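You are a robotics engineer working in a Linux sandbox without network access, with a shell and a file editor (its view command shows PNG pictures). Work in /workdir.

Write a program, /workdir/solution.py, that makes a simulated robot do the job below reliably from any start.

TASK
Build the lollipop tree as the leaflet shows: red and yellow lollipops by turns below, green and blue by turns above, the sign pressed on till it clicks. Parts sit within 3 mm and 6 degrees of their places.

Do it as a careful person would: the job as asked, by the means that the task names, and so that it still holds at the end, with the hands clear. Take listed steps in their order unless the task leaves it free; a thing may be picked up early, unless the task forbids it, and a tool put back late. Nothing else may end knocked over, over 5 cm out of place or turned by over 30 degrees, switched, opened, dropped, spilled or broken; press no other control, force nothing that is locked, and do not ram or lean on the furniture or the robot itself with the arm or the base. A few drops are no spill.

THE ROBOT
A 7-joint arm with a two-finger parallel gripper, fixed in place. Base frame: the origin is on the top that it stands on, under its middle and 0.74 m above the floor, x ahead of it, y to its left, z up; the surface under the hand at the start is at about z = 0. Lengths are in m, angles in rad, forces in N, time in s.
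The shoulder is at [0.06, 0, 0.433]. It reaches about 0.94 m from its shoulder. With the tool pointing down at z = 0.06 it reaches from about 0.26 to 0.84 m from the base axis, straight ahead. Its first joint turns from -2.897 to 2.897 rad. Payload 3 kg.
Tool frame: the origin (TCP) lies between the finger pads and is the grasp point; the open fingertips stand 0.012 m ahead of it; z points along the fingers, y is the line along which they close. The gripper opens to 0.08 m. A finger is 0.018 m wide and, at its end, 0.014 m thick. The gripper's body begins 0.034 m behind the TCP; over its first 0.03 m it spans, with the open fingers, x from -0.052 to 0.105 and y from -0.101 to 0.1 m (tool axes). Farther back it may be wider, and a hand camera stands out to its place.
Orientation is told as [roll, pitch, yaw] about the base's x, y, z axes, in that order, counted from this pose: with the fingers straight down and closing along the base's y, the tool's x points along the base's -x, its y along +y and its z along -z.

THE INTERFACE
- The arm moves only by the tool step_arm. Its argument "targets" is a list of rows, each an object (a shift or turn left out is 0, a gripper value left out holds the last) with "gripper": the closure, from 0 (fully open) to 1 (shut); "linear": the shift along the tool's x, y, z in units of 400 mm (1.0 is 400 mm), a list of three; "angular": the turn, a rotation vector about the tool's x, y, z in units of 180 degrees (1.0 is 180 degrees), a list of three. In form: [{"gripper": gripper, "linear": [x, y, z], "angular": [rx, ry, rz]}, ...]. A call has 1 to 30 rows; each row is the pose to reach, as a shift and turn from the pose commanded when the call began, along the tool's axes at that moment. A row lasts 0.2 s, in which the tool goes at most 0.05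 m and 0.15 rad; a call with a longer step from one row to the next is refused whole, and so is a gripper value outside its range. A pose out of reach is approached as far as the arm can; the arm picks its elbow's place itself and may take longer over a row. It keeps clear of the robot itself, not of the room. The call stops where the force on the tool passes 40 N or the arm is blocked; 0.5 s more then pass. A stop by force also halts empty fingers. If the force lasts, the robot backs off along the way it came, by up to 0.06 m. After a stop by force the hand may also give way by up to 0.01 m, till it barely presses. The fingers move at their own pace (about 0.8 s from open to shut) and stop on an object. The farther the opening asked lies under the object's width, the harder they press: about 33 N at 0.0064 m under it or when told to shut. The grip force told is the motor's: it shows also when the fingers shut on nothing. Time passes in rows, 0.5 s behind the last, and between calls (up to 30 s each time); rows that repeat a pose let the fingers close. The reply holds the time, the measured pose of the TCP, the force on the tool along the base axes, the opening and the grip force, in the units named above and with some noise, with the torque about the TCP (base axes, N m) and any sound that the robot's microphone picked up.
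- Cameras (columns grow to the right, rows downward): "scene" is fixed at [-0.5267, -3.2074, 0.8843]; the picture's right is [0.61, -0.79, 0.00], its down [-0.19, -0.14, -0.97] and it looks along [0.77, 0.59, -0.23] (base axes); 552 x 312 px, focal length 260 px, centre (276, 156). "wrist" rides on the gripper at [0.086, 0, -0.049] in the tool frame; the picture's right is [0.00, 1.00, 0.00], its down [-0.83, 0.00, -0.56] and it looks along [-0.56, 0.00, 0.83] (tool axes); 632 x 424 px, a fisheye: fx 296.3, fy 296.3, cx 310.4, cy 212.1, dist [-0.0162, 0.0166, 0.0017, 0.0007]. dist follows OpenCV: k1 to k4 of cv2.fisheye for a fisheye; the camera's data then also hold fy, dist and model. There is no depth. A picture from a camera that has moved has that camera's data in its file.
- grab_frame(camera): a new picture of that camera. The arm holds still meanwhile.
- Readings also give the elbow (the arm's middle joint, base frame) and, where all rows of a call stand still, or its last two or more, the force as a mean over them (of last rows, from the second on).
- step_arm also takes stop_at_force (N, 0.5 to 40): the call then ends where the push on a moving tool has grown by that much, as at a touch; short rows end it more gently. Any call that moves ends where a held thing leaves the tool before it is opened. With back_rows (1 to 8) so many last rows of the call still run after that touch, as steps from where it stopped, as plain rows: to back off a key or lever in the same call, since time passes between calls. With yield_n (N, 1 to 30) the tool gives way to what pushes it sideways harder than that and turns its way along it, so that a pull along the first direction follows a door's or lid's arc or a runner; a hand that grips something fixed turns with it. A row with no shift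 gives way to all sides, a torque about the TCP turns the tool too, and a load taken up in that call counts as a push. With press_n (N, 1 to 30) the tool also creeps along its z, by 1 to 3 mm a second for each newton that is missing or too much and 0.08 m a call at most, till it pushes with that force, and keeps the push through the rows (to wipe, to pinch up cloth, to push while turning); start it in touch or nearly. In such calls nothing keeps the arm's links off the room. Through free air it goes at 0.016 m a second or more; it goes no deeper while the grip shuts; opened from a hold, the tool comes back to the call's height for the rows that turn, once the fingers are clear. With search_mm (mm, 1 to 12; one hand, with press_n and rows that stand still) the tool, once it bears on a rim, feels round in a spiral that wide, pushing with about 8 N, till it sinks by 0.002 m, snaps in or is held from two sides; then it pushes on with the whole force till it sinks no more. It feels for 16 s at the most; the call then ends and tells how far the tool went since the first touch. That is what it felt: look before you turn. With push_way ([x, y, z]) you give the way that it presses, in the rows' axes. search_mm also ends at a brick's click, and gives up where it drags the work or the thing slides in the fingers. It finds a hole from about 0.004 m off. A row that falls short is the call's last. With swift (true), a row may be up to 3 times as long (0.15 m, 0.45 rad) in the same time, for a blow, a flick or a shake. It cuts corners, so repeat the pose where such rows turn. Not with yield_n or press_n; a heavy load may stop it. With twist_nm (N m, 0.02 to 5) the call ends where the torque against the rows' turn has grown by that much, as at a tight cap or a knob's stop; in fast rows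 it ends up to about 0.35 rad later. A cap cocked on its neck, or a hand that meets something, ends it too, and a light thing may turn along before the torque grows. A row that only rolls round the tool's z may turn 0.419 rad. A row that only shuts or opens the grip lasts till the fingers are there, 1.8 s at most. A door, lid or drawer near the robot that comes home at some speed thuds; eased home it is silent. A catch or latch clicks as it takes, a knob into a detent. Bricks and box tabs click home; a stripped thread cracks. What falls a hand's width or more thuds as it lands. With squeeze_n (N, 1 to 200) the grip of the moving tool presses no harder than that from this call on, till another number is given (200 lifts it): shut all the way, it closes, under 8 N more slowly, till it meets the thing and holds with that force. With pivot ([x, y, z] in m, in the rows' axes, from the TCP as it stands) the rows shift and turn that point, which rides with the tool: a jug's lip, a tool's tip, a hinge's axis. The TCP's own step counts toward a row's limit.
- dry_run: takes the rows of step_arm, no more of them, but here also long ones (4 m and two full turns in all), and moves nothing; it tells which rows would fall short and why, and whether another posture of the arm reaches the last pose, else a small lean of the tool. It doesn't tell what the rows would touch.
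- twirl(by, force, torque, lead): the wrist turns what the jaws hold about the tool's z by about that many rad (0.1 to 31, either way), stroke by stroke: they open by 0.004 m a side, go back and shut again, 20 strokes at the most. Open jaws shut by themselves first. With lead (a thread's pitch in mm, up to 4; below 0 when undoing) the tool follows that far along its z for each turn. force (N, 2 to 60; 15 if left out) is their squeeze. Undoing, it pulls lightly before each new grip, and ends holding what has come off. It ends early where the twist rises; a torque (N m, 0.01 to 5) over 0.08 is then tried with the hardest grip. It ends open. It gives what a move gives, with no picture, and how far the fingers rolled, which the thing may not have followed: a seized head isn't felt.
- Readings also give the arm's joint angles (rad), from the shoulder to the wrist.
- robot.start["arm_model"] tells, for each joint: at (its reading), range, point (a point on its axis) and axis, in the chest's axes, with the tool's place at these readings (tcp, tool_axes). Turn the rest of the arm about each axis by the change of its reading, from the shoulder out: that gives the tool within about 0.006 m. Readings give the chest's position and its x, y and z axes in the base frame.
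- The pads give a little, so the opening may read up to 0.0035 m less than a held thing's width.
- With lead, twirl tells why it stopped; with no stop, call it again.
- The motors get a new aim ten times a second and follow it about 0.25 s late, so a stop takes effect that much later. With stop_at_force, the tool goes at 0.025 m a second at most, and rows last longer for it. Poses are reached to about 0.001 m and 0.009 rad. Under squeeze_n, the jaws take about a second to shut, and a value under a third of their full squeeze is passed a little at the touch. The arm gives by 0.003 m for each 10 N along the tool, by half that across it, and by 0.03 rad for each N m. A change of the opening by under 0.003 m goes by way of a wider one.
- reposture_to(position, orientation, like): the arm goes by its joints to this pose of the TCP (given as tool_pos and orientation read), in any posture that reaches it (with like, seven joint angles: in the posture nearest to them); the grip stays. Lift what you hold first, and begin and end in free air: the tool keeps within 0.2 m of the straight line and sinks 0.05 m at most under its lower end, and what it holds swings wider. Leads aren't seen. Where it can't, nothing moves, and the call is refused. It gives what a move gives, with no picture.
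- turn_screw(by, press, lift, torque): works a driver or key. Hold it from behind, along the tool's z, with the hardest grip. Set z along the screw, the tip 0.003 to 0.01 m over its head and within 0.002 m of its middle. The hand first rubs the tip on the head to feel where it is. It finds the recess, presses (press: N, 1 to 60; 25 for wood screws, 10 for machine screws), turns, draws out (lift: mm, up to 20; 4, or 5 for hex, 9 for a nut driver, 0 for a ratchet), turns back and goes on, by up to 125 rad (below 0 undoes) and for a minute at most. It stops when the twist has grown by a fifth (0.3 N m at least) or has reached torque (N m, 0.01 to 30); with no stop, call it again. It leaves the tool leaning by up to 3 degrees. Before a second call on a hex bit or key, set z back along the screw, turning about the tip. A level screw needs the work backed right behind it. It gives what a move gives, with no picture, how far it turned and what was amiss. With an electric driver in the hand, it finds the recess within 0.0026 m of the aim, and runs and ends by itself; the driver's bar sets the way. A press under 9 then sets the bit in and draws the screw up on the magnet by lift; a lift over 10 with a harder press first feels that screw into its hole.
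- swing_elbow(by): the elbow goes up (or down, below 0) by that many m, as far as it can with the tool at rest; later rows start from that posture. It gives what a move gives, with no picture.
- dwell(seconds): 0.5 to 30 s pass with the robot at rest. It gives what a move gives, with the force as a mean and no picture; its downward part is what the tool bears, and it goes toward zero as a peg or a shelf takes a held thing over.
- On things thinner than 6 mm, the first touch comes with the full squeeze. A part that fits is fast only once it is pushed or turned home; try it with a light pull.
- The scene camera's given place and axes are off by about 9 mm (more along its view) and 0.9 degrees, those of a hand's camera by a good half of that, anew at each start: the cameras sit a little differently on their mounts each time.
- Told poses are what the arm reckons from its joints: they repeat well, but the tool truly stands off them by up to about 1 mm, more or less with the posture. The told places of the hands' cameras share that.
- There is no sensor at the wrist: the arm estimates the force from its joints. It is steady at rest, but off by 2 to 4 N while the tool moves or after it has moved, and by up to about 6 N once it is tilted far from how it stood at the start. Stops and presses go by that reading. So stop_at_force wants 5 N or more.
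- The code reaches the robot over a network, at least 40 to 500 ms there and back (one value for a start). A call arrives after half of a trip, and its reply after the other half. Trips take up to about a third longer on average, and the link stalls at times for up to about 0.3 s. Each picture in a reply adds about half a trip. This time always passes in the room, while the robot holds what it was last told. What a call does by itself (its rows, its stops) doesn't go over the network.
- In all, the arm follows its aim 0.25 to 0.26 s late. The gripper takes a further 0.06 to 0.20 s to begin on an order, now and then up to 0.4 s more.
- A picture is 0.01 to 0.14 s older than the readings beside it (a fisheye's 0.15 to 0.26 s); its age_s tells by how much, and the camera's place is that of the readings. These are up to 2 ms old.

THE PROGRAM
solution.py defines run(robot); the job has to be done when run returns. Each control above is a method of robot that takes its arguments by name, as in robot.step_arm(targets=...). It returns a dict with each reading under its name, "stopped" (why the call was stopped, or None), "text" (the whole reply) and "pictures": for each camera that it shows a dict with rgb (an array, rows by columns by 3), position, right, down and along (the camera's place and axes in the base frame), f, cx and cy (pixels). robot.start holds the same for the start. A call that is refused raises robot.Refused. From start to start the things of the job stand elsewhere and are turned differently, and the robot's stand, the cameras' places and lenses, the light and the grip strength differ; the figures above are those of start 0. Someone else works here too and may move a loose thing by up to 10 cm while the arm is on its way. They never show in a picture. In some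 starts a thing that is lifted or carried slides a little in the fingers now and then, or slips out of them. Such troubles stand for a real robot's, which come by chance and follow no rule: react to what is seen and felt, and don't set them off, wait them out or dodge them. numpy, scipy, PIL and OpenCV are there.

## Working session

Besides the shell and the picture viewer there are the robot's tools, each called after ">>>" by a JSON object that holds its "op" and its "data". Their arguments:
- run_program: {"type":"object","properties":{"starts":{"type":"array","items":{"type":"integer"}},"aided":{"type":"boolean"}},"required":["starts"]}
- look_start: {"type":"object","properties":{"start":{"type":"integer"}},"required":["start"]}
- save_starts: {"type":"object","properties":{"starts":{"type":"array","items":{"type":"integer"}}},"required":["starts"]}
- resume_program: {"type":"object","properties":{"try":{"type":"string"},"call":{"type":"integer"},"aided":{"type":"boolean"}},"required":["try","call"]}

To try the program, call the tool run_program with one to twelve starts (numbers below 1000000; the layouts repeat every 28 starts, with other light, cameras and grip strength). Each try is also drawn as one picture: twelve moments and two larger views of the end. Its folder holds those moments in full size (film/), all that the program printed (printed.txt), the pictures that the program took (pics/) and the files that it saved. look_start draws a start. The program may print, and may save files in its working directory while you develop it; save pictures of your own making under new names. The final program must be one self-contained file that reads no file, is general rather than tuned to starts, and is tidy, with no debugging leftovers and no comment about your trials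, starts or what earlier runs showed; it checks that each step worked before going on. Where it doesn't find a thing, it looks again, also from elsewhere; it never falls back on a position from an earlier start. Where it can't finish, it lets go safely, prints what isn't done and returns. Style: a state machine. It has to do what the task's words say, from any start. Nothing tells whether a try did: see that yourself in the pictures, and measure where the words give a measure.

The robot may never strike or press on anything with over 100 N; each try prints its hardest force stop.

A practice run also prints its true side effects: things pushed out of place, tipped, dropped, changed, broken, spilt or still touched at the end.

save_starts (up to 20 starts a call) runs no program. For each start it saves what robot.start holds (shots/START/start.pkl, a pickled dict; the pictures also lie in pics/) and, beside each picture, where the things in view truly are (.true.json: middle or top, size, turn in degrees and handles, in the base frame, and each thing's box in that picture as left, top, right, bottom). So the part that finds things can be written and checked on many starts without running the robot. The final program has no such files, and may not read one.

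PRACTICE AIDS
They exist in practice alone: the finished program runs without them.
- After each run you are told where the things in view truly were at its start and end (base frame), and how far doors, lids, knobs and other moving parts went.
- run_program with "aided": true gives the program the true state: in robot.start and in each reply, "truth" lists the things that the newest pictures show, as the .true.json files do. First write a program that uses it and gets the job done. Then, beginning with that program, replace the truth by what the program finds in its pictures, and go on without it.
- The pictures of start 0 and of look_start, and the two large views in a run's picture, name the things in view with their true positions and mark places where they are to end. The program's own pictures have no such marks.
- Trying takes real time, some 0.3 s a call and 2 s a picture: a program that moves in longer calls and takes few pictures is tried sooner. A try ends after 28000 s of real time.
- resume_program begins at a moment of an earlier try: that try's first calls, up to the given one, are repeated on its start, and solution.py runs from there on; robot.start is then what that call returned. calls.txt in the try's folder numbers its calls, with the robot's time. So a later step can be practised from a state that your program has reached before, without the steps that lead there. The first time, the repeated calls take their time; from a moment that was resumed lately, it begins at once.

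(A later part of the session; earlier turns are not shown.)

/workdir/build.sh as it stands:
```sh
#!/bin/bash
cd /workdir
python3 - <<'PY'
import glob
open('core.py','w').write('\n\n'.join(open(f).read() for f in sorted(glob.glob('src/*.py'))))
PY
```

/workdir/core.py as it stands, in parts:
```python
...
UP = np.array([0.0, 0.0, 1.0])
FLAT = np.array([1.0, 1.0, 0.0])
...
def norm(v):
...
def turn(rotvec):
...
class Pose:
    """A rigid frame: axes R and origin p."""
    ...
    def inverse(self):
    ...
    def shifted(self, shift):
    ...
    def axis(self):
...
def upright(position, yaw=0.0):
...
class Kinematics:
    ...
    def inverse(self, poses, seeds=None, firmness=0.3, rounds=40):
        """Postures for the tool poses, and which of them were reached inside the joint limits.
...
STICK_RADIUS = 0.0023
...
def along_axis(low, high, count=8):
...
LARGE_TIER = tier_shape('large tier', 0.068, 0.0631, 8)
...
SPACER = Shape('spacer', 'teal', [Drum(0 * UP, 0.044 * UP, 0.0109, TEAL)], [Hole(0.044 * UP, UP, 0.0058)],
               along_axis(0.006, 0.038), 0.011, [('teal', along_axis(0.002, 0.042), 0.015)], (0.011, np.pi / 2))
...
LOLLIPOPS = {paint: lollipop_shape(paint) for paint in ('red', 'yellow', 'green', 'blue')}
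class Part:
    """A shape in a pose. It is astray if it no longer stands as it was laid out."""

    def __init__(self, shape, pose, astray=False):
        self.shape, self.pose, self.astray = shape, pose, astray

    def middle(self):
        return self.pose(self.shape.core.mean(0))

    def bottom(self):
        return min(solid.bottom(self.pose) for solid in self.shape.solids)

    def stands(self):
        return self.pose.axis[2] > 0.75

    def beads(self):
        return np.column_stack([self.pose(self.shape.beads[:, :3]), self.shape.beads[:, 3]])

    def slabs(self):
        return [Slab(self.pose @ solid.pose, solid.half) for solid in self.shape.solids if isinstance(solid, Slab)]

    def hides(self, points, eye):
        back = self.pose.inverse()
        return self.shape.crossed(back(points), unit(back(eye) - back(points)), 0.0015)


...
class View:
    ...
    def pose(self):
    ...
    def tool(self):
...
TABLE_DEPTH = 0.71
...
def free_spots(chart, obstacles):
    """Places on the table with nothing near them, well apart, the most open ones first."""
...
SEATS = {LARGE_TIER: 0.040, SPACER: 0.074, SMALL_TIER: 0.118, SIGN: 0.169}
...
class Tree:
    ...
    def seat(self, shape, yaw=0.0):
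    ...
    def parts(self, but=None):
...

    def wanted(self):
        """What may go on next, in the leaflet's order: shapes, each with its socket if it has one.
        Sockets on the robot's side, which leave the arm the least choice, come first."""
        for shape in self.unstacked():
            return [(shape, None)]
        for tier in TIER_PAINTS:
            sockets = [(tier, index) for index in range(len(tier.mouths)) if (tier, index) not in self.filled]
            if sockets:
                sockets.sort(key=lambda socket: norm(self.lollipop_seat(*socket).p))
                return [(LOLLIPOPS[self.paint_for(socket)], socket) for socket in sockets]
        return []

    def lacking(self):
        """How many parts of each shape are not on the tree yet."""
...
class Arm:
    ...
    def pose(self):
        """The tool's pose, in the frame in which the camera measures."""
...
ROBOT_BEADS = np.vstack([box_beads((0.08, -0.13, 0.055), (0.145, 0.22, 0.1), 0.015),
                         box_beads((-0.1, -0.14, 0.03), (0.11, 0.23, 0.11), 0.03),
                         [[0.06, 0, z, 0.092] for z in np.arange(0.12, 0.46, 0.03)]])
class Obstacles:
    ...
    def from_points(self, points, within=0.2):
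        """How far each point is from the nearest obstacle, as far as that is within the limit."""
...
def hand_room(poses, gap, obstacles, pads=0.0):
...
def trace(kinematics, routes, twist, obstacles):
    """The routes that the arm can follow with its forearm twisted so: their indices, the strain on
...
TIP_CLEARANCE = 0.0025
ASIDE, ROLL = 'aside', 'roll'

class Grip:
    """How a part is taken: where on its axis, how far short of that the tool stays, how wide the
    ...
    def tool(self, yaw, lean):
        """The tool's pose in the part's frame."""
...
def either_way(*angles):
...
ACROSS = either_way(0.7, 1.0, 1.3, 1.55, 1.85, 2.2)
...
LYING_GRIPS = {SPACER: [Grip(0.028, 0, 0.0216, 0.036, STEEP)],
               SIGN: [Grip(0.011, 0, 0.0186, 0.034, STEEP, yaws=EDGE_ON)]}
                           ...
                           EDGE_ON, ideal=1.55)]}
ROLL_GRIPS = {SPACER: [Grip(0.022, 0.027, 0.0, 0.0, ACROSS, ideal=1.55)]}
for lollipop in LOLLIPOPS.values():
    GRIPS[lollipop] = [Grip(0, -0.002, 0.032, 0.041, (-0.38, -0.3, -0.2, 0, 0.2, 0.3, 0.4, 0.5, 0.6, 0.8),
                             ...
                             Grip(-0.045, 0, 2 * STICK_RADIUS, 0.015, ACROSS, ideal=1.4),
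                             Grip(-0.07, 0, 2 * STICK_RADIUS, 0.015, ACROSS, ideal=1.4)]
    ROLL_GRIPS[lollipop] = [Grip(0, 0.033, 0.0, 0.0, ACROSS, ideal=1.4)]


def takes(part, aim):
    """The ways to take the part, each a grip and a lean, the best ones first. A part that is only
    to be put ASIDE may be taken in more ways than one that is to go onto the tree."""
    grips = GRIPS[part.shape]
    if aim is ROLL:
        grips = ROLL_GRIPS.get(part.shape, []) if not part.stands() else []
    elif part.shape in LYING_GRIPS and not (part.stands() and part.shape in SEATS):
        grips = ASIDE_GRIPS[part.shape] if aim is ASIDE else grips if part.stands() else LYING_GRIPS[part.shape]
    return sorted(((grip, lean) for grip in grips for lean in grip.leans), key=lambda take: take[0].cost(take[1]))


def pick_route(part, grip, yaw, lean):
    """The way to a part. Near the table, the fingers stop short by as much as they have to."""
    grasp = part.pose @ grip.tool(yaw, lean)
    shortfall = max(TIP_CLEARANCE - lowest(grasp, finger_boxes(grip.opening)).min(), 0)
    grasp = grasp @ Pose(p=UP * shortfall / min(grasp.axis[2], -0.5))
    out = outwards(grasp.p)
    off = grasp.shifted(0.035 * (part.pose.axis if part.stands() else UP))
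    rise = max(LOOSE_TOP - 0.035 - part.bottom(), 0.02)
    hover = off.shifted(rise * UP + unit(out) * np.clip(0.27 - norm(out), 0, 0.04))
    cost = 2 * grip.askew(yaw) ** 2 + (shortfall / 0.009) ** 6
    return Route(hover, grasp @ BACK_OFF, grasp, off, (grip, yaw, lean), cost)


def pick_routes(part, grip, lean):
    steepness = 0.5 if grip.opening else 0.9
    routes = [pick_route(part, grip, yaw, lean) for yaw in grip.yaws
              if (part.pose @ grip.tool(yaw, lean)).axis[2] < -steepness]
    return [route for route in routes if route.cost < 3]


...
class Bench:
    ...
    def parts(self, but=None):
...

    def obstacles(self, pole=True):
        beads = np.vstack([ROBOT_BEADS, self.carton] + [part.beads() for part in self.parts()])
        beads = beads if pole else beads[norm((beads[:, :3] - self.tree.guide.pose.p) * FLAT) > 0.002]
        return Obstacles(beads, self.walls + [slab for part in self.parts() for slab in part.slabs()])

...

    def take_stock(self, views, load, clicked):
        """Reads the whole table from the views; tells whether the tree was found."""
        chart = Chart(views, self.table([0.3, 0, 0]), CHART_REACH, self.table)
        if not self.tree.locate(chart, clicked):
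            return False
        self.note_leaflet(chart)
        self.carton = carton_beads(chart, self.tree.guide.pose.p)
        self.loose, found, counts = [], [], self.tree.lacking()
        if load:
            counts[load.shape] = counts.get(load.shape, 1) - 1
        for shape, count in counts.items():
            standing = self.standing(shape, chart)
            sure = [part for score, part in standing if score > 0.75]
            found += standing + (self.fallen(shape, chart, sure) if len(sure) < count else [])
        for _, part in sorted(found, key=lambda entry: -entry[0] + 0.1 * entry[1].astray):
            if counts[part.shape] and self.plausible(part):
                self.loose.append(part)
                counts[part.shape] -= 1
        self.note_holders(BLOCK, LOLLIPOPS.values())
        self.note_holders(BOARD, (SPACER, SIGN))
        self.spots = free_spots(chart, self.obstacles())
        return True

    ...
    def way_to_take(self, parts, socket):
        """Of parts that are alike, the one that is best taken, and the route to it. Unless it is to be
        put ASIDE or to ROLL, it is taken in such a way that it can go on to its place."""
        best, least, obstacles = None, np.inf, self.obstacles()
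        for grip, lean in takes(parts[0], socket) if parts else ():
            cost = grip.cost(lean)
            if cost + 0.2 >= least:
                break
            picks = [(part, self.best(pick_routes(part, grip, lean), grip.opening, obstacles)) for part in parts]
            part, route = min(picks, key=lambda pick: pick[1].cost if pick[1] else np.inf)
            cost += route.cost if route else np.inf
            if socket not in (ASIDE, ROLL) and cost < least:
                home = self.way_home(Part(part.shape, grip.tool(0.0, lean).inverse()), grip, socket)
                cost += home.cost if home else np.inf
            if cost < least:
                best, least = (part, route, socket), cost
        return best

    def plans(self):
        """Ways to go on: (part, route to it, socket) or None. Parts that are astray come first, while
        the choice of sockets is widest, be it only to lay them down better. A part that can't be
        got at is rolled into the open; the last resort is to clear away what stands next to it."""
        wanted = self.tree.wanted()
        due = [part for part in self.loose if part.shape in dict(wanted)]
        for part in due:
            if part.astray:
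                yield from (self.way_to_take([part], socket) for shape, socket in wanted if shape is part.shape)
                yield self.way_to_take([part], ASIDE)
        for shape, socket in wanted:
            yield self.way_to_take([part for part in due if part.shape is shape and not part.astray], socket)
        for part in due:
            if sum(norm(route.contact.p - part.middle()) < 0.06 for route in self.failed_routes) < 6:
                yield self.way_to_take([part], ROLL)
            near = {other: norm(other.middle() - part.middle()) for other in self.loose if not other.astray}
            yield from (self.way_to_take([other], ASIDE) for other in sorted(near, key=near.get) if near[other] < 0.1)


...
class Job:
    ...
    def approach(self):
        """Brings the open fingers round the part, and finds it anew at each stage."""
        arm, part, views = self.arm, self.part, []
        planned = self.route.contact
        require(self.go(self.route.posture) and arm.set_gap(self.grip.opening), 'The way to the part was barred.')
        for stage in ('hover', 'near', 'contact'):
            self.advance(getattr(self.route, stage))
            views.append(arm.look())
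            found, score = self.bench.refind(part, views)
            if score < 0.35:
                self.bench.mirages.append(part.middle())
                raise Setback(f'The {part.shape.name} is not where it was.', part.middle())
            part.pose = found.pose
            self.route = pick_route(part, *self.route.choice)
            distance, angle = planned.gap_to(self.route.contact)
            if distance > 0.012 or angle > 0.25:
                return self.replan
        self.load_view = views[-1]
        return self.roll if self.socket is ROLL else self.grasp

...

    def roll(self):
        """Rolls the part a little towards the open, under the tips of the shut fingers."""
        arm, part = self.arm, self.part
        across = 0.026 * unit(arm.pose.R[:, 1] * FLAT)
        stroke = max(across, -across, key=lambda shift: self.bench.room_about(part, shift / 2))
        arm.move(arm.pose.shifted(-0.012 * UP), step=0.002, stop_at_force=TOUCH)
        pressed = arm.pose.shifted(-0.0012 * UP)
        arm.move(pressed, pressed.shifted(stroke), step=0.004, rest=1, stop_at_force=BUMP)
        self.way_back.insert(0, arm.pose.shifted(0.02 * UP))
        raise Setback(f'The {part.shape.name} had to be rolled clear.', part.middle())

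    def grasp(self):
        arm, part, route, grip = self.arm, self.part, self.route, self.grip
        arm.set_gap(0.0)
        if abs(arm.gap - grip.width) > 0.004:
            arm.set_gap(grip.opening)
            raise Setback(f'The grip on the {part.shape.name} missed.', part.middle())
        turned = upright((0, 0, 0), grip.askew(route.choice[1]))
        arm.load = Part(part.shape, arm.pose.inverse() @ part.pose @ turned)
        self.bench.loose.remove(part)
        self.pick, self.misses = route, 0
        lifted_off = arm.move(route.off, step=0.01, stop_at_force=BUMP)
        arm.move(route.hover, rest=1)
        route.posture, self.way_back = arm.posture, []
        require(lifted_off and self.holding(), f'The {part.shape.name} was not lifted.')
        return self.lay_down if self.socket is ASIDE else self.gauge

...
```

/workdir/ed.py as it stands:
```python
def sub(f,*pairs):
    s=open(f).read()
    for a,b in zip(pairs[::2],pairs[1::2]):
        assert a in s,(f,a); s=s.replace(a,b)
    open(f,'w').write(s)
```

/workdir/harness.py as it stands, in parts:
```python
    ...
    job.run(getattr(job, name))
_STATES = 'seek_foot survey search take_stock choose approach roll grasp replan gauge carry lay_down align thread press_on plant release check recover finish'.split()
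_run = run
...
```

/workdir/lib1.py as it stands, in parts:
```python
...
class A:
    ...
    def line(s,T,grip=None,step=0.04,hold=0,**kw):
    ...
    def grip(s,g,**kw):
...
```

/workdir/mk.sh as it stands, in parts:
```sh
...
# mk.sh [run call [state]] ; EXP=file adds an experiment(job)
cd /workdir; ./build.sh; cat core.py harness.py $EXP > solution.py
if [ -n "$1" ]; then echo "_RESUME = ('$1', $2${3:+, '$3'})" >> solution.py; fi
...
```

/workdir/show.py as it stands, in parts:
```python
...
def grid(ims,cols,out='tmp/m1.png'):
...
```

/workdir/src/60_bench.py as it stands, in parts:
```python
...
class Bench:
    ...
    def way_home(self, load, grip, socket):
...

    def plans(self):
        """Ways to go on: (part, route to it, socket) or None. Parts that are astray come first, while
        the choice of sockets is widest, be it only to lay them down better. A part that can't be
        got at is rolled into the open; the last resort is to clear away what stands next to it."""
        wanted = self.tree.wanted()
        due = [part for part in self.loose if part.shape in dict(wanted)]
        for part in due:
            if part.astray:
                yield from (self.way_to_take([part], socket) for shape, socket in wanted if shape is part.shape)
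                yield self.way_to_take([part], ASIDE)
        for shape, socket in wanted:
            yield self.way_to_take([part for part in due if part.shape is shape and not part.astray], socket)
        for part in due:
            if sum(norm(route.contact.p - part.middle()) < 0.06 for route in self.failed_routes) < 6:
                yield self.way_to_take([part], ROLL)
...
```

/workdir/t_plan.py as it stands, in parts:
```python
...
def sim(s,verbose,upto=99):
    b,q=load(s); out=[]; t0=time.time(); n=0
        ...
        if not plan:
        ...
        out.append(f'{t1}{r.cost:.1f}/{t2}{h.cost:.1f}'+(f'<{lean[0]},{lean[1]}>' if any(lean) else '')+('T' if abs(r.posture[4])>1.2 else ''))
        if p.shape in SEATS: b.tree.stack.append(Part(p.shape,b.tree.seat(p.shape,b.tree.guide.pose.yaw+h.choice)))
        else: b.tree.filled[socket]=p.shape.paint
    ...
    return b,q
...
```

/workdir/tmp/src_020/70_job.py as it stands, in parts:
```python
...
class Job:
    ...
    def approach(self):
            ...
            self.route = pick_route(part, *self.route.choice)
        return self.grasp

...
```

```bash
cd /workdir; cat > e1.py <<'E'
from ed import sub
sub('src/57_grips.py',
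"ASIDE, ROLL = 'aside', 'roll'", "ASIDE = 'aside'",
"ROLL_GRIPS = {SPACER: [Grip(0.022, 0.027, 0.0, 0.0, ACROSS, ideal=1.55)]}\n", "",
"""                             Grip(-0.07, 0, 2 * STICK_RADIUS, 0.015, ACROSS, ideal=1.4)]
    ROLL_GRIPS[lollipop] = [Grip(0, 0.033, 0.0, 0.0, ACROSS, ideal=1.4)]
""", """                             Grip(-0.07, 0, 2 * STICK_RADIUS, 0.015, ACROSS, ideal=1.4),
                             Grip(0, 0.016, 0.031, 0.04, ACROSS, either_way(0.9, 1.2, 1.57), ideal=1.4),
                             Grip(0, 0.0195, 0.028, 0.04, ACROSS, either_way(0.9, 1.2, 1.57), ideal=1.4)]
""",
"""    if aim is ROLL:
        grips = ROLL_GRIPS.get(part.shape, []) if not part.stands() else []
    elif part.shape in""", "    if part.shape in",
"""    off = grasp.shifted(0.035 * (part.pose.axis if part.stands() else UP))
""", """    off = grasp.shifted(0.035 * part.pose.axis if part.stands() else part.way_out)
""",
"""    steepness = 0.5 if grip.opening else 0.9
    routes = [pick_route(part, grip, yaw, lean) for yaw in grip.yaws
              if (part.pose @ grip.tool(yaw, lean)).axis[2] < -steepness]
""", """    routes = [pick_route(part, grip, yaw, lean) for yaw in grip.yaws
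              if (part.pose @ grip.tool(yaw, lean)).axis[2] < -0.5]
""")
sub('src/26_kit.py',
'''    """A shape in a pose. It is astray if it no longer stands as it was laid out."""

''', '''    """A shape in a pose. It is astray if it no longer stands as it was laid out. If it lies, it is
    free to be lifted after the shift way_out."""
    way_out = 0.035 * UP

''')
sub('src/60_bench.py',
"""    def obstacles(self, pole=True):
        beads = np.vstack([ROBOT_BEADS, self.carton] + [part.beads() for part in self.parts()])
""", """    def obstacles(self, pole=True, but=None):
        beads = np.vstack([ROBOT_BEADS, self.carton] + [part.beads() for part in self.parts(but)])
""",
"""        self.spots = free_spots(chart, self.obstacles())
""", """        self.note_ways_out()
        self.spots = free_spots(chart, self.obstacles())
""",
"""    def take_stock(self, views""", """    def note_ways_out(self):
        \"\"\"A part that lies under another is to be drawn out along its length.\"\"\"
        for part in self.loose:
            if not part.stands():
                swept, obstacles = part.beads()[:, None, :3] + along_axis(0.025, 0.13), self.obstacles(but=part)
                shifts = [Part.way_out] + [reach * part.pose.axis + 0.004 * UP for reach in (0.03, 0.055, 0.08)]
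                clear = (shift for shift in shifts if obstacles.from_points(swept + shift * FLAT).min() > 0.004)
                part.way_out = next(clear, Part.way_out)

    def take_stock(self, views""",
"""put ASIDE or to ROLL, it""", "put ASIDE, it",
"if socket not in (ASIDE, ROLL) and", "if socket is not ASIDE and",
"""            if sum(norm(route.contact.p - part.middle()) < 0.06 for route in self.failed_routes) < 6:
                yield self.way_to_take([part], ROLL)
""", "",
"""be it only to lay them down better. A part that can't be
        got at is rolled into the open; the last resort is to clear away what stands next to it.""",
"""be it only to lay them down better. The last resort for a
        part that can't be got at is to clear away what stands next to it.""")
s=open('src/70_job.py').read()
a=s.index("    def roll(self):"); b=s.index("    def grasp(self):")
s=s[:a]+s[b:]
s=s.replace("return self.roll if self.socket is ROLL else self.grasp","return self.grasp")
open('src/70_job.py','w').write(s)
sub('harness.py','approach roll grasp','approach grasp')
E
python3 e1.py; ./build.sh; grep -n "ROLL" core.py; grep -n "beads" src/25_shapes.py; sed -n 181,224p src/25_shapes.py; cat allplan.sh; ls worlds
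```

```text
100:    def beads(self):
138:    def beads(self):
163:    def beads(self):
192:        self.beads = np.vstack([solid.beads() for solid in solids])
193:        centres, radii = self.beads[:, :3], self.beads[:, 3:]
class Shape:
    """A part's solids and holes in its own frame, whose z runs up along the part. The core points
    show its paint, over a patch of about the radius `size`. The marks tell how the part lies: each is
    a paint, points along the axis and a radius beyond which it ends. At `rest` on a table, its middle
    has that height and its axis that tilt. It looks the same again after a turn by `period`. A long
    part has a shape of its own for its head, by which it is held."""

    def __init__(self, name, paint, solids, holes=(), core=(), size=0.0, marks=(), rest=(0.005, 0.0), period=0.0):
        self.name, self.paint, self.solids, self.holes = name, paint, solids, list(holes)
        self.core, self.size, self.marks, self.period = np.array(core, float), size, marks, period
        self.rest, self.head = rest, self
        self.beads = np.vstack([solid.beads() for solid in solids])
        centres, radii = self.beads[:, :3], self.beads[:, 3:]
        self.box = np.array([[np.min(centres - radii, 0, initial=0), np.max(centres + radii, 0, initial=0)]])

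    def spins(self):
        """Turns about its axis from which a fit reaches any other."""
        return np.arange(-self.period / 2, self.period / 2 - 0.01, np.pi / 16) if self.period else [0.0]

    def crossed(self, points, ways, pad):
        return np.any([solid.crossed(points, ways, pad) for solid in self.solids], 0)

    def covers(self, points, eye):
        """Which of its points are hidden by a solid that they do not lie in."""
        ways = unit(eye - points)
        return np.any([solid.crossed(points, ways, 0.0015) & ~solid.crossed(points, -ways, 0.0)
                       for solid in self.solids], 0)

    def outline(self, eye, spacing):
        """The visible edges from this eye: points, tangents, outward directions, contrasts, trust."""
        drawn = [item for item in self.solids + self.holes if item.contrast is not None]
        pieces = [item.outline(eye, spacing) for item in drawn]
        points, tangents, outward = (np.concatenate(column) for column in zip(*pieces))
        owner = np.repeat(np.arange(len(drawn)), [len(piece[0]) for piece in pieces])
        contrast = np.array([item.contrast for item in drawn])[owner]
        trust = np.array([item.trust for item in drawn])[owner]
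        hole = np.array([isinstance(item, Hole) for item in drawn])[owner]
        ways = unit(eye - points)
        seen = ~self.crossed(points + 0.004 * hole[:, None] * ways, ways, -0.0002)
        for solid in self.solids:
            if solid.contrast is not None:
                alike = (contrast == solid.contrast).all(1) & (owner != drawn.index(solid)) & ~hole
                seen &= ~(alike & solid.crossed(points, -ways, 0.0007))
        return points[seen], tangents[seen], outward[seen], contrast[seen], trust[seen]
#!/bin/bash
W=($(ls worlds | sed 's/.pk//' | sort -n)); [ $# -gt 0 ] && W=("$@")
printf '%s\n' "${W[@]}" | OMP_NUM_THREADS=1 xargs -P2 -I{} python3 t_plan.py {} -q | grep -v '^No part' | sort -n
0.pk
1.pk
10.pk
11.pk
14.pk
15.pk
18.pk
19.pk
2.pk
20.pk
21.pk
27.pk
3.pk
4.pk
5.pk
6.pk
7.pk
9.pk
```

```bash
cd /workdir; time (python3 t_ly.py 0 2 4 6 9 11 15 19 21 > tmp/ly_a.txt 2>&1 & python3 t_ly.py 1 3 5 7 10 14 18 20 27 > tmp/ly_b.txt 2>&1; wait); cat tmp/ly_a.txt tmp/ly_b.txt
```

```text
0 | 11----- 1111111 000---- 0000000 0000000 01----- 000000- 0000--- | 111111- 0000000 000000- 0000001
2 | 00012-- 000000- 0000000 000001- 000000- 000000- 001---- 00002-- | 1110002 000000- 0000001 000000-
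4 | 0000001 0000000 0000000 00001-- 000000- 000000- 000---- 01----- | 0000001 0000001 0000000 000011-
6 | 0000000 000000- 0000000 0012--2 0000000 000---- 01----- 0000--- | 1110001 0000000 000001- 000000-
9 | 1111111 11----- 0000000 000---- 0000000 000---- 000000- 00000-- | 111111- 0000001 0000000 000000-
11 | 11----- 0111001 0000000 12----- 11----- 0000000 0000--- 000001- | 111000- 0000000 000000- 000000-
15 | 0000001 0000000 00000-- 0000000 000012- 000112- 00----- 11----- | 1111001 0000001 0000113 000000-
19 | 000000- 000000- 0000000 00001-- 000000- 0000001 00001-- 000---- | 0000001 0000001 0000000 000001-
21 | 0000000 000000- 000000- 0000000 0000001 000001- 001---- 01----- | 0000001 0000012 0000000 000111-
1 | 000001- 0001--- 0000--- 0000000 0000--- 000000- 000---- 00----- | 1110001 000000- 0000002 000000-
3 | 0000000 0000001 0000000 000001- 000000- 000000- 000---- 01----- | 0000001 0000002 0000000 000011-
5 | 0000001 000001- 000000- 0000000 000000- 000000- 000---- 01----- | 0000001 0000001 0000000 000011-
7 | 1111111 111111- 000000- 0000000 00001-- 0000000 000000- 000002- | 111111- 0000000 000000- 0000001
10 | 000000- 0000001 000000- 0000000 000000- 000000- 00001-- 00----- | 0000002 0000001 0000000 000011-
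14 | 000000- 0000000 0000000 00001-- 0000--- 000001- 01----- 00----- | 0000001 0000012 0000000 000111-
18 | 000000- 000000- 0000000 000000- 000000- 000000- 0002--- 00----- | 1110001 0000000 0000002 000000-
20 | 00011-- 11----- 0000--- 0000000 0000000 0000000 00001-- 000001- | 111111- 000000- 0000001 000000-
27 | 1111101 ------- 11----- 0000000 0000000 00----- 000001- 0001--- | 1111112 000011- 0000000 000000-
real	2m26.525s
user	4m43.049s
sys	0m0.772s
```

```bash
cd /workdir; cat > e2.py <<'E'
from ed import sub
sub('src/60_bench.py',
"""    def plans(self):
""", """    def latitude(self, shape, socket):
        \"\"\"In how many ways the socket would take a lollipop that had to be picked up from the table.\"\"\"
        loads = [(Part(shape, grip.tool(0.0, (pitch, 0.0)).inverse()), grip) for pitch in (0.8, 1.0, 1.2)
                 for grip in LYING_GRIPS[shape]] if socket else []
        return sum(bool(self.way_home(load, grip, socket)) for load, grip in loads)

    def plans(self):
""",
"""        wanted = self.tree.wanted()
        due""", """        wanted = sorted(self.tree.wanted(), key=lambda entry: self.latitude(*entry))
        due""",
"""        \"\"\"Ways to go on: (part, route to it, socket) or None. Parts that are astray come first, while
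        the choice of sockets is widest, be it only to lay them down better. The last resort for a
        part that can't be got at is to clear away what stands next to it.\"\"\"""",
"""        \"\"\"Ways to go on: (part, route to it, socket) or None. The easiest sockets are kept for last.
        Parts that are astray come first, while the choice of sockets is widest, be it only to lay them
        down better. The last resort for a part that can't be got at is to clear away its neighbours.\"\"\"""")
sub('src/60_bench.py',
"""        loads = [(Part(shape, grip.tool(0.0, (pitch, 0.0)).inverse()), grip) for pitch in (0.8, 1.0, 1.2)
                 for grip in LYING_GRIPS[shape]] if socket else []
        return sum(bool(self.way_home(load, grip, socket)) for load, grip in loads)
""","""        return sum(bool(self.way_home(Part(shape, grip.tool(0.0, (pitch, 0.0)).inverse()), grip, socket))
                   for grip in (LYING_GRIPS[shape] if socket else ()) for pitch in (0.8, 1.0, 1.2))
""")
sub('t_plan.py',
"""        if p.shape in SEATS: b.tree""", """        if p.shape not in SEATS:
            G=LYING_GRIPS[p.shape][0]; m=max([x for x in (.7,.8,.9,1.0) for sh,k in b.tree.wanted() if sh is p.shape and b.way_home(Part(sh,G.tool(0.0,(x,0.0)).inverse()),G,k)],default=0)
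            if m<1: out[-1]+=f'!!{m}'
        if p.shape in SEATS: b.tree""")
E
python3 e2.py; ./build.sh; time ./allplan.sh
```

```text
Still running in the background as job /tmp/bash_jobs.1000/d8d7c0ead6d5 (pid 10082).
```

```bash
cd /workdir; J=/tmp/bash_jobs.1000/d8d7c0ead6d5; cat $J/rc $J/stdout $J/stderr 2>/dev/null; ps aux | grep t_plan | head; grep -n "latitude" src/60_bench.py
```

```text
agent    10094  0.0  0.0   3660  2404 ?        S    07:17   0:00 xargs -P2 -I{} python3 t_plan.py {} -q
agent    10237  0.0  0.0   4320  2664 ?        S    07:43   0:00 grep t_plan
190:    def latitude(self, shape, socket):
199:        wanted = sorted(self.tree.wanted(), key=lambda entry: self.latitude(*entry))
```

```bash
cd /workdir; pkill xargs; pkill -f t_plan.py; sleep 2; cat /tmp/bash_jobs.1000/d8d7c0ead6d5/stdout; cat > t_prof.py <<'E'
from t_plan import *
import cProfile,pstats
b,q=sim(3,False,4)
pr=cProfile.Profile(); pr.enable(); t=time.time()
print([b.latitude(*e) for e in b.tree.wanted()],time.time()-t); t=time.time()
sh,k=b.tree.wanted()[0]
b.way_to_take([p for p in b.loose if p.shape is sh],k); print(time.time()-t)
pr.disable(); pstats.Stats(pr).sort_stats('cumtime').print_stats(22)
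E
OMP_NUM_THREADS=1 python3 t_prof.py | cut -c1-150; cat src/20_kinematics.py
```

```text
0 275s 0.9/0.0T 0.0/0.0<0.25,0.0> 0.0/0.0 0.8/0.0<0.6,0.0> 0.5/0.1<-0.2,0> 0.3/[0.6]0.8<-0.2,0> 0.3/[0.7]0.1 0.3/0.0 1.5/0.0<0.3,0> 1.2/[0.7]^0.5<-0.3,0.15> 2.3/0.0<-0.2,0.15>T 0.4/0.0<0.6,0> 0.3/[0.5]1.1 0.3/0.2 1.1/0.2<0.4,0> 0.4/[0.8]0.0<0.3,0>
1 199s 0.0/0.0 0.1/0.0<0.45,0.0> 0.0/[0.8]0.0 0.3/0.0<0.6,0.0> 0.3/[0.7]^0.3<-0.2,0> 0.3/0.1<-0.2,0> 0.3/0.1 0.3/0.0 1.7/0.0<0.2,0>T 1.0/[0.7]0.0<-0.2,0> 1.4/0.1<-0.3,-0.15> 1.4/0.3<-0.38,0>T 0.3/[0.5]^0.5 0.3/0.1 0.4/[0.8]0.0<0.4,0> 0.7/0.3<-0.2,0>
2 199s [0.7]0.0/0.0 0.7/0.0<0.45,0.0> 0.0/0.0 0.4/0.0<0.45,0.0> 0.3/0.2<-0.2,0> 0.3/[0.5]^0.4<-0.2,0> 0.3/0.0<-0.2,0> 0.5/0.2<0.5,0> 0.3/0.0 0.7/0.0<0.6,0> 3.9/0.0<0.2,0.15>T!!0.9 2.4/0.0<-0.2,0>T 0.3/0.1 0.3/0.0 0.5/0.9<0.8,0> [0.8]0.5/[0.8]0.4<0.8,0>
3 139s 0.0/0.0 0.0/0.0<0.25,0.0> 0.1/0.0 0.3/0.0<0.25,0.0> 0.3/0.0 0.3/[0.6]^0.1<-0.2,0> 0.3/0.1 0.3/[0.7]0.0 2.7/0.3<0,-0.15>T 0.9/0.0<0.5,0> 0.4/[0.8]0.6<0.8,0> ASIDE:blue0.1<-1.0,0>/1.0 ASIDE:green0.1<-1.0,0>/1.3 1.5/[0.2]0.8<0.8,0> [NONE]1.3/0.1<0.6,-0.3>T 1.4/0.7<0.6,0>T 0.3/[0.8]0.2 0.3/0.0
4 177s 0.0/0.0 0.0/0.0<0.25,0.0> 0.0/0.0 0.3/0.0<0.25,0.0> 0.3/0.0 0.3/^0.1<-0.2,0> 0.3/[0.7]0.1<-0.2,0> 1.5/0.0<-0.2,0>T 2.4/0.2<0.2,0>T 0.3/0.0 0.5/0.0<0.5,0> 3.8/0.2T 0.3/[0.8]0.0 0.6/0.5<0.6,0> 0.3/[0.7]0.1 0.8/[0.8]0.0<0.8,0>
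5 193s 0.0/0.0 0.1/0.0<0.45,0.0> 0.2/0.0<0.3,0.0> 0.3/0.0<0.6,0.0> 0.3/0.0 0.3/[0.6]0.1<-0.2,0> 0.3/[0.8]0.1 0.3/[0.8]0.0 0.9/0.1<-0.3,0> 0.4/0.0<0.3,0> 0.9/0.1<-0.3,0> 1.7/^0.6<0.2,0>T 0.3/[0.8]0.0 0.5/0.5<0.5,0> 0.3/[0.7]0.1 0.6/[0.8]0.0<0.5,0>
6 194s 0.8/0.0<0.3,0.0> 0.0/0.0<-0.3,0.0> 0.0/0.0 0.4/0.0<0.45,0.0> 0.3/0.2 0.3/0.0 0.8/[0.7]0.2<-0.2,0> 0.5/0.0<-0.2,0> 1.9/0.3<-0.3,0> 0.6/0.1<-0.2,0> 0.3/0.0<0.5,0> ASIDE:blue0.5<-1.0,0>/2.0 1.2/[0.8]0.3<0.4,-0.15> 1.8/0.3<0.6,0>T 0.3/[0.8]0.0<0.2,0> 0.3/[0.6]1.2<-0.38,0> 0.4/0.2<0.4,0>
7 292s 0.9/0.0<-0.2,0.0>T 0.2/0.0 0.0/0.0 0.3/0.0 0.3/0.8<-0.2,0> 0.3/0.1<-0.2,0> 0.3/[0.7]0.1 1.0/0.0<0.2,0> 0.3/0.0 0.3/[0.5]^0.7<-0.38,0> 1.5/[0.8]0.1<-0.2,0>T 1.3/[0.8]0.0<-0.2,0>T 0.3/[0.5]1.1 0.3/0.2 1.1/0.1<0.3,0> 0.4/[0.8]0.0<0.3,0>
9 299s 0.8/0.0<-0.35,0.0> 0.2/0.0 0.0/[0.8]0.0 0.4/0.0<0.45,0.0> 0.3/[0.8]^0.7<-0.3,0> 0.3/0.3<-0.2,0> 0.3/0.1 0.4/0.1<-0.3,0> 0.5/0.0<0.2,0> 1.1/[0.3]0.6 1.3/0.1<-0.2,0>T 1.0/0.3<-0.38,0> 0.3/1.0 0.3/0.2 0.8/0.0<0.3,0> 1.0/[0.8]0.0
10 210s 0.0/0.0 0.2/0.0<0.45,0.0> 0.1/0.0<0.15,0.0> 0.4/0.0<0.45,0.0> 0.4/[0.5]0.2<-0.2,0> 0.3/0.0<-0.2,0> 0.3/0.0 0.3/0.0 0.5/0.2<0.6,0> 0.4/0.0<0.5,0> 2.1/0.2<-0.3,-0.15> 3.0/0.6<0.2,0.15>T 0.3/0.0 0.6/[0.8]0.7<0.6,0> 0.3/[0.6]0.1 0.5/[0.8]0.1<0.8,0>
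11 243s 0.6/[0.7]0.0<-0.35,0.0> 0.0/0.0<0.25,0.0> 0.0/0.0 1.0/0.0<0.6,0.0> 0.3/0.1<-0.2,0> 0.4/[0.6]^0.5<-0.38,0> 0.3/0.2 0.3/0.0 1.6/[0.7]0.0<0.4,0.15> 1.5/0.4<-0.38,0.15> ^4.2/[0.7]^0.3<0,-0.15>T 0.7/0.0<0.6,0> 0.3/[0.6]^0.9<-0.2,0> 0.3/0.2 0.3/[0.8]0.0<0.5,0> 0.6/0.2<0.6,0>
14 210s 0.0/0.0 0.0/0.0<0.25,0.0> 0.0/0.0 0.3/0.0<0.25,0.0> 0.3/0.0 0.3/0.0 0.3/0.3 1.0/0.2<0.6,0> 1.6/0.2<0.4,0.15> 0.3/0.0 0.5/[0.8]0.2<-0.38,0> 2.6/0.5<0,0.15>T 0.3/0.0 0.6/[0.8]0.5<0.6,0> 0.3/[0.6]0.1 0.6/[0.8]0.0<0.6,0>
15 200s 0.0/0.0 0.2/0.0<-0.3,0.0> 0.0/0.0 0.4/0.0<0.45,0.0> 0.3/[0.7]0.0 0.3/[0.7]^0.1<-0.2,0> 0.3/0.0<-0.2,0> 0.3/0.0<-0.2,0> 0.6/0.0<0.3,0> 0.3/0.0<0.4,0> 2.1/0.1<-0.2,0>T 1.6/0.0<-0.2,0>T 0.3/0.0 1.6/[0.7]0.5<-0.2,0>T 0.3/0.1 0.5/0.3<0.5,0>
18 199s 0.0/[0.7]0.0 0.0/0.0<0.25,0.0> 0.0/0.0 0.4/0.0<-0.3,0.0> 0.3/[0.3]^0.4 0.3/[0.8]0.1<-0.2,0> 0.3/0.0<-0.2,0> 0.8/0.1<-0.2,0> 0.3/0.0 0.4/0.0<0.4,0> 2.3/0.0<0.2,0>T!!0.8 0.7/0.1<-0.3,0> 0.3/0.0 1.2/[0.6]0.5<-0.2,0>T 0.3/0.1 0.4/0.3<0.6,0>
[3, 2, 3, 2, 2, 2, 1, 2] 3.6245644092559814
21.26740312576294
         16836356 function calls (16824044 primitive calls) in 24.892 seconds

   Ordered by: cumulative time
   List reduced from 225 to 22 due to restriction <22>

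   ncalls  tottime  percall  cumtime  percall filename:lineno(function)
      139    0.003    0.000   23.963    0.172 /workdir/core.py:1764(best)
      139    0.012    0.000   23.958    0.172 /workdir/core.py:1438(best_route)
        1    0.013    0.013   21.267   21.267 /workdir/core.py:1776(way_to_take)
      316    0.041    0.000   20.525    0.065 /workdir/core.py:1421(trace)
      991    3.359    0.003   18.625    0.019 /workdir/core.py:155(inverse)
    41622    5.398    0.000    6.597    0.000 /workdir/core.py:123(forward)
    47025    1.170    0.000    4.789    0.000 /workdir/core.py:36(turn_of)
       27    0.002    0.000    4.063    0.150 /workdir/core.py:1769(way_home)
4309/4093    0.002    0.000    3.626    0.001 {built-in method builtins.sum}
        8    0.000    0.000    3.624    0.453 /workdir/core.py:1794(latitude)
       32    0.000    0.000    3.624    0.113 /workdir/core.py:1796(<genexpr>)
      377    0.004    0.000    2.961    0.008 /workdir/core.py:1327(hand_room)
      377    0.041    0.000    2.940    0.008 /workdir/core.py:1321(box_room)
     8472    0.645    0.000    2.815    0.000 /workdir/core.py:1307(from_boxes)
   374098    1.757    0.000    1.757    0.000 {method 'reduce' of 'numpy.ufunc' objects}
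      991    0.066    0.000    1.651    0.002 /workdir/core.py:1333(link_room)
      991    0.548    0.001    1.404    0.001 /workdir/core.py:1300(from_points)


# ---------------------------------------------------------------- kinematics

JOINT_MARGINS = np.array([0.1, 0.1, 0.1, 0.06, 0.1, 0.06, 0.15])
MOST_LEAN_BACK = 0.7


class Kinematics:
    """Forward and inverse kinematics of the arm, for many postures at once."""

    def __init__(self, start):
        model = start['arm_model']
        chest = Pose(np.array(start['chest axes']).T, start['chest position'])
        self.zero = np.array(model['at'])
        self.low, self.high = np.array(model['range']).T
        self.low[1] = max(self.low[1], -MOST_LEAN_BACK)
        self.points = chest(model['point'])
        self.axes = unit(np.array(model['axis']) @ chest.R.T)
        u, _, vt = np.linalg.svd(np.array(model['tool_axes']).T)
        self.tool = chest @ Pose(u @ vt, model['tcp'])
        self.skew = np.cross(np.eye(3)[None], self.axes[:, None])

    def forward(self, q):
        """Tool axes, tool places, joint points and joint axes for postures q (n x 7)."""
        change = np.atleast_2d(q) - self.zero
        n = len(change)
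        R, p = np.tile(np.eye(3), (n, 1, 1)), np.zeros((n, 3))
        points, axes = np.empty((n, 7, 3)), np.empty((n, 7, 3))
        for j, K in enumerate(self.skew):
            points[:, j], axes[:, j] = R @ self.points[j] + p, R @ self.axes[j]
            angle = change[:, j, None, None]
            R = R @ (np.eye(3) + np.sin(angle) * K + (1 - np.cos(angle)) * (K @ K))
            p = points[:, j] - R @ self.points[j]
        return R @ self.tool.R, R @ self.tool.p + p, points, axes

    def poses(self, q):
        return [Pose(R, p) for R, p in zip(*self.forward(q)[:2])]

    def natural(self, poses, twist=0.0):
        """Elbow-up postures, with this twist of the forearm, from which to solve for the poses."""
        R = np.array([pose.R for pose in poses])
        wrist = np.array([pose.p for pose in poses]) - 0.2 * R[:, :, 2]
        q = np.tile([0, 0.4, 0, 2.8, twist, 0.15, 0] if twist else [0, 0.3, 0, 2.1, 0, 0.75, 0], (len(R), 1))
        q[:, 0] = bearing(wrist - self.points[0])
        middle = (self.low[6] + self.high[6]) / 2
        q[:, 6] = middle + wrap(q[:, 0] - bearing(R[:, :, 1]) + np.pi / 2 - twist - middle)
        return q

    def strain(self, q):
        """How awkward the postures are: near a joint's limit, stretched out or twisted."""
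        spare = np.minimum(q - self.low, self.high - q)
        spare[:, 3] = np.minimum(spare[:, 3], q[:, 3] - 0.45)
        return np.sum((np.maximum(0.35 - spare, 0) / 0.25) ** 2, 1) + q[:, [2, 4]] ** 2 @ [0.6, 0.1]

    def inverse(self, poses, seeds=None, firmness=0.3, rounds=40):
        """Postures for the tool poses, and which of them were reached inside the joint limits.
        The firmness weighs the tool's turn against its place."""
        R, p = np.array([t.R for t in poses]), np.array([t.p for t in poses])
        low, high = self.low + JOINT_MARGINS, self.high - JOINT_MARGINS
        q = np.clip(self.natural(poses) if seeds is None else np.array(seeds, float), low, high)
        for k in range(rounds + 1):
            Rq, pq, points, axes = self.forward(q)
            error = np.hstack([p - pq, firmness * turn_of(R @ Rq.transpose(0, 2, 1))])
            if k == rounds:
                return q, norm(error) < 5e-4
            J = np.concatenate([np.cross(axes, pq[:, None] - points), firmness * axes], 2).transpose(0, 2, 1)
            pull = 0.5 * (np.maximum(low + 0.35 - q, 0) - np.maximum(q - high + 0.35, 0))
            pull[:, [2, 4]] -= [0.3, 0.1] * q[:, [2, 4]]
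            pull *= k < rounds - 8
            free = np.ones_like(q)
            for _ in range(2):
                Jf, wish = J * free[:, None], pull * free
                rest = error - (Jf @ wish[..., None])[..., 0]
                gain = np.linalg.solve(Jf @ Jf.transpose(0, 2, 1) + 2e-4 * np.eye(6), rest[..., None])
                step = wish + (Jf.transpose(0, 2, 1) @ gain)[..., 0]
                free = free * ~(((q <= low) & (step < 0)) | ((q >= high) & (step > 0)))
            step *= np.minimum(1, 0.4 / np.maximum(np.abs(step).max(1, keepdims=True), 1e-9))
            q = np.clip(q + step, low, high)
```

```bash
cd /workdir; cat > e3.py <<'E'
from ed import sub
s=open('src/60_bench.py').read()
a=s.index("    def latitude(self"); b=s.index("    def plans(self):")
s=s[:a]+'''    def wanted(self):
        """What the tree wants next. For each colour, a socket is kept for last that would also take a
        lollipop picked up from the table."""
        wanted = self.tree.wanted()
        for shape in LOLLIPOPS.values():
            grip, = LYING_GRIPS[shape]
            load = Part(shape, grip.tool(0.0, (1.0, 0.0)).inverse())
            easy = (socket for other, socket in wanted[::-1] if other is shape and self.way_home(load, grip, socket))
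            last = shape, next(easy, None)
            wanted.sort(key=lambda entry: entry == last)
        return wanted

'''+s[b:]
open('src/60_bench.py','w').write(s)
sub('src/60_bench.py',"        wanted = sorted(self.tree.wanted(), key=lambda entry: self.latitude(*entry))\n","        wanted = self.wanted()\n",
"""        \"\"\"Ways to go on: (part, route to it, socket) or None. The easiest sockets are kept for last.
        Parts that are astray come first, while the choice of sockets is widest, be it only to lay them
        down better. The last resort for a part that can't be got at is to clear away its neighbours.\"\"\"""",
"""        \"\"\"Ways to go on: (part, route to it, socket) or None. Parts that are astray come first, while
        the choice of sockets is widest, be it only to lay them down better. The last resort for a
        part that can't be got at is to clear away what stands next to it.\"\"\"""")
E
python3 e3.py; ./build.sh; cat > t_ly4.py <<'E'
from t_plan import *
ims=[]
for s in map(int,sys.argv[1:]):
    b,q=load(s); T=b.tree
    for sh in SEATS: T.stack.append(Part(sh,T.seat(sh,0)))
    b.loose=[p for p in b.loose if p.shape not in SEATS]
    sh=LOLLIPOPS['red']; g=LYING_GRIPS[sh][0]; K=b.kinematics
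    for i in range(8): T.filled[(LARGE_TIER,i)]='red'
    O=b.obstacles()
    im=np.full((400,560,3),255,np.uint8); px=lambda p:(int(280-p[1]*400),int(390-p[0]*400))
    for x in O.beads: cv2.circle(im,px(x),max(1,int(x[3]*400)),(120,120,120),1)
    for R_,m,h in zip(O.axes[1:],O.middles[1:],O.halves[1:]): cv2.polylines(im,[cv2.convexHull(np.array([px(m+R_@(h*c)) for c in itertools.product((-1,1),repeat=3)]))],True,(0,100,200),1)
    for d in (0,TABLE_DEPTH): cv2.line(im,px(b.table([d,-1,0])),px(b.table([d,1,0])),(0,0,0),1)
    for d in np.arange(.07,.55,.07):
      for y in np.arange(-.49,.5,.07):
        sp=b.table([d,y,0]); rs=[]
        if O.from_points(sp+along_axis(.015,.18,4)).min()<.04 or norm(sp)>.9: continue
        for a in np.arange(12)*np.pi/6:
            p=Part(sh,upright(sp+.016*UP,a)@Pose(turn([1.407,0,0])),True)
            r=min(pick_routes(p,g,(.9,0.0)),key=lambda r:r.contact.axis[2]); r.part=p; rs.append(r)
        rooms=hand_room([r.contact for r in rs],g.opening,O); rs=[r for r,m in zip(rs,rooms) if m>.7]
        cv2.circle(im,px(sp),2,(0,0,255),-1)
        for k,st,_ in (trace(K,rs,0.0,O) if rs else ()):
            if st<1: cv2.line(im,px(sp),px(rs[k].part.pose([0,0,-.03])),(0,160,0),1)
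    for sp in b.spots: cv2.circle(im,px(sp),5,(255,0,0),1)
    cv2.putText(im,str(s),(5,20),0,.7,(0,0,0)); ims.append(im)
show.grid(ims,3)
E
time OMP_NUM_THREADS=1 python3 t_ly4.py 0 2 3 4 10 11 18 19 27; grep -n "def grid" -A6 show.py
```

```text
7:def grid(ims,cols,out='tmp/m1.png'):
8-    ims=list(ims)
9-    while len(ims)%cols: ims.append(np.zeros_like(ims[0]))
10-    cv2.imwrite(out,np.vstack([np.hstack(ims[r:r+cols]) for r in range(0,len(ims),cols)]))
11-def crop(im,cx,cy,w,h,sc,flip=True,label=''):
12-    c=cv2.getRectSubPix(im,(w,h),(float(cx),float(cy)))
13-    if flip: c=c[::-1,::-1]
real	0m10.949s
user	0m10.839s
sys	0m0.061s
```

View /workdir/tmp/m1.png

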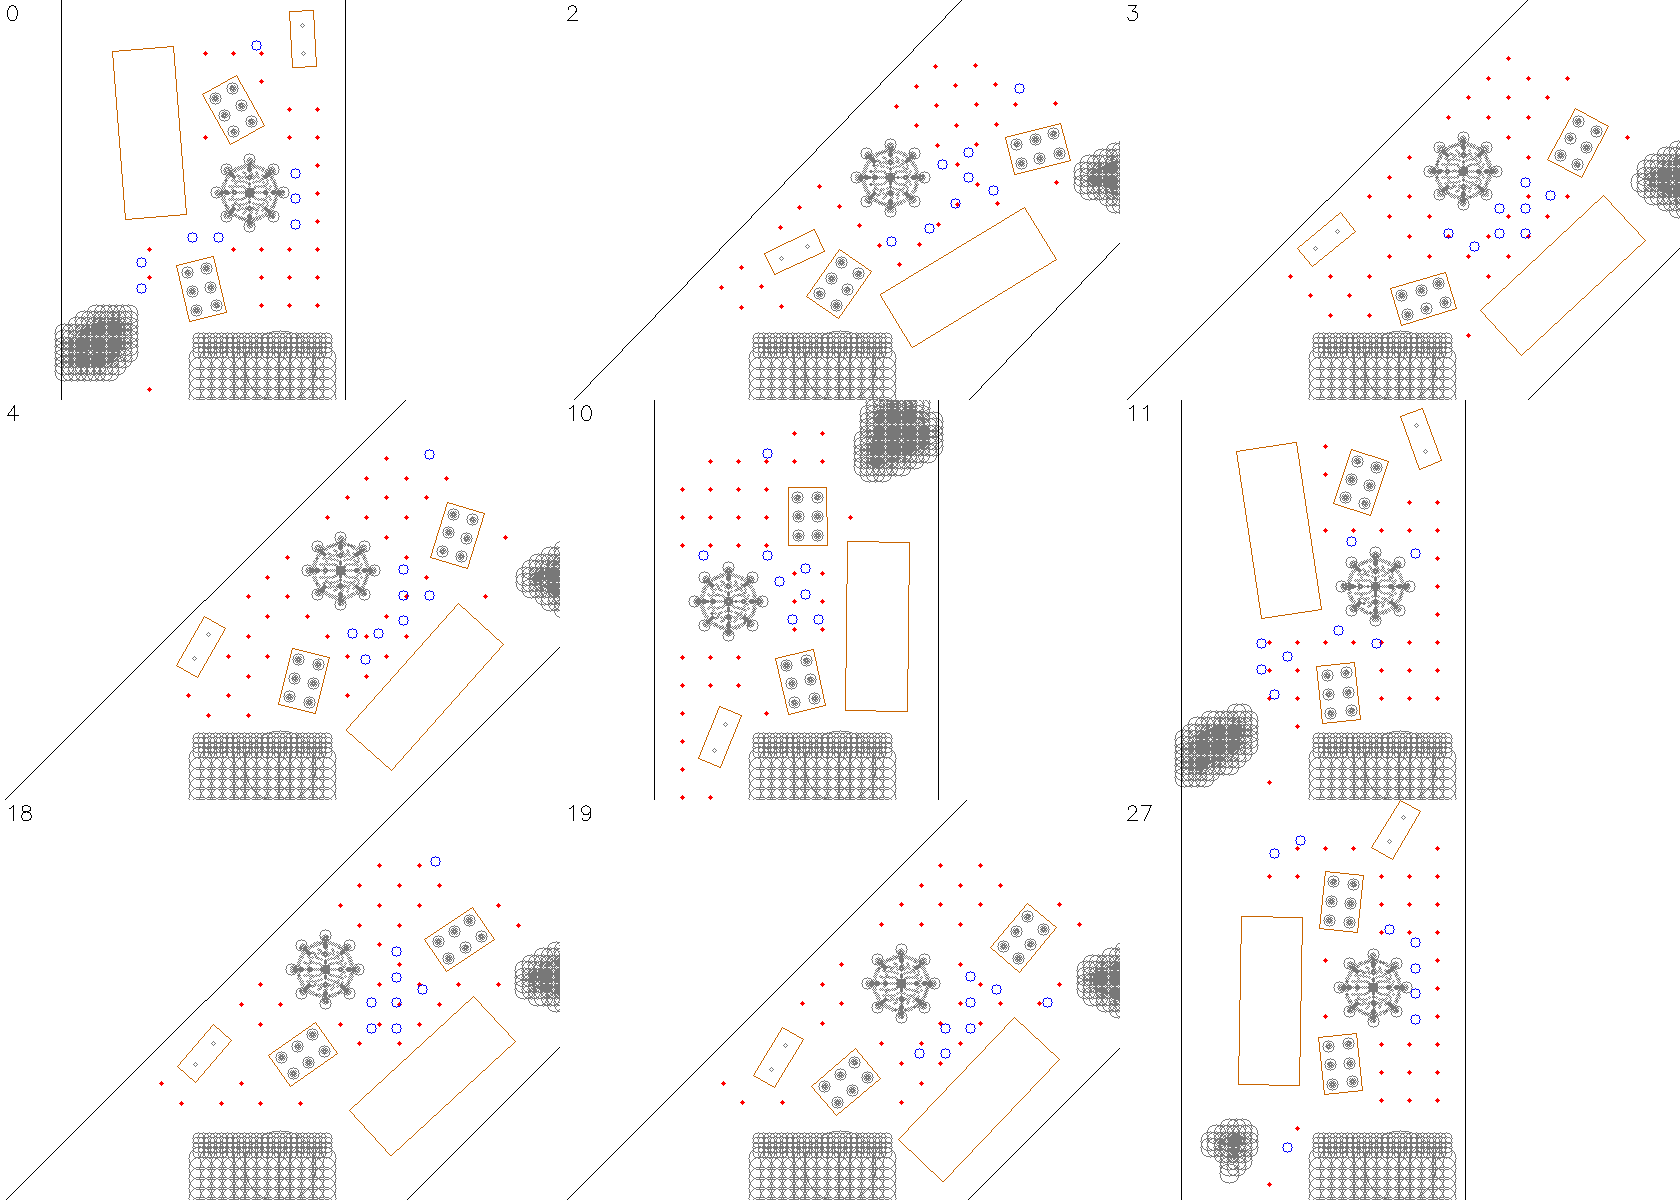

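```bash
cd /workdir; sed -i 's/rooms=hand_room(\[r.contact for r in rs\],g.opening,O); rs=\[r for r,m in zip(rs,rooms) if m>.7\]/rooms=hand_room([r.contact.shifted(.003*UP) for r in rs],g.opening,O); rs=[r for r,m in zip(rs,rooms) if m>.7]/' t_ly4.py; time OMP_NUM_THREADS=1 python3 t_ly4.py 0 2 3 4 10 11 18 19 27
```

```text
real	0m22.700s
user	0m22.434s
sys	0m0.207s
```

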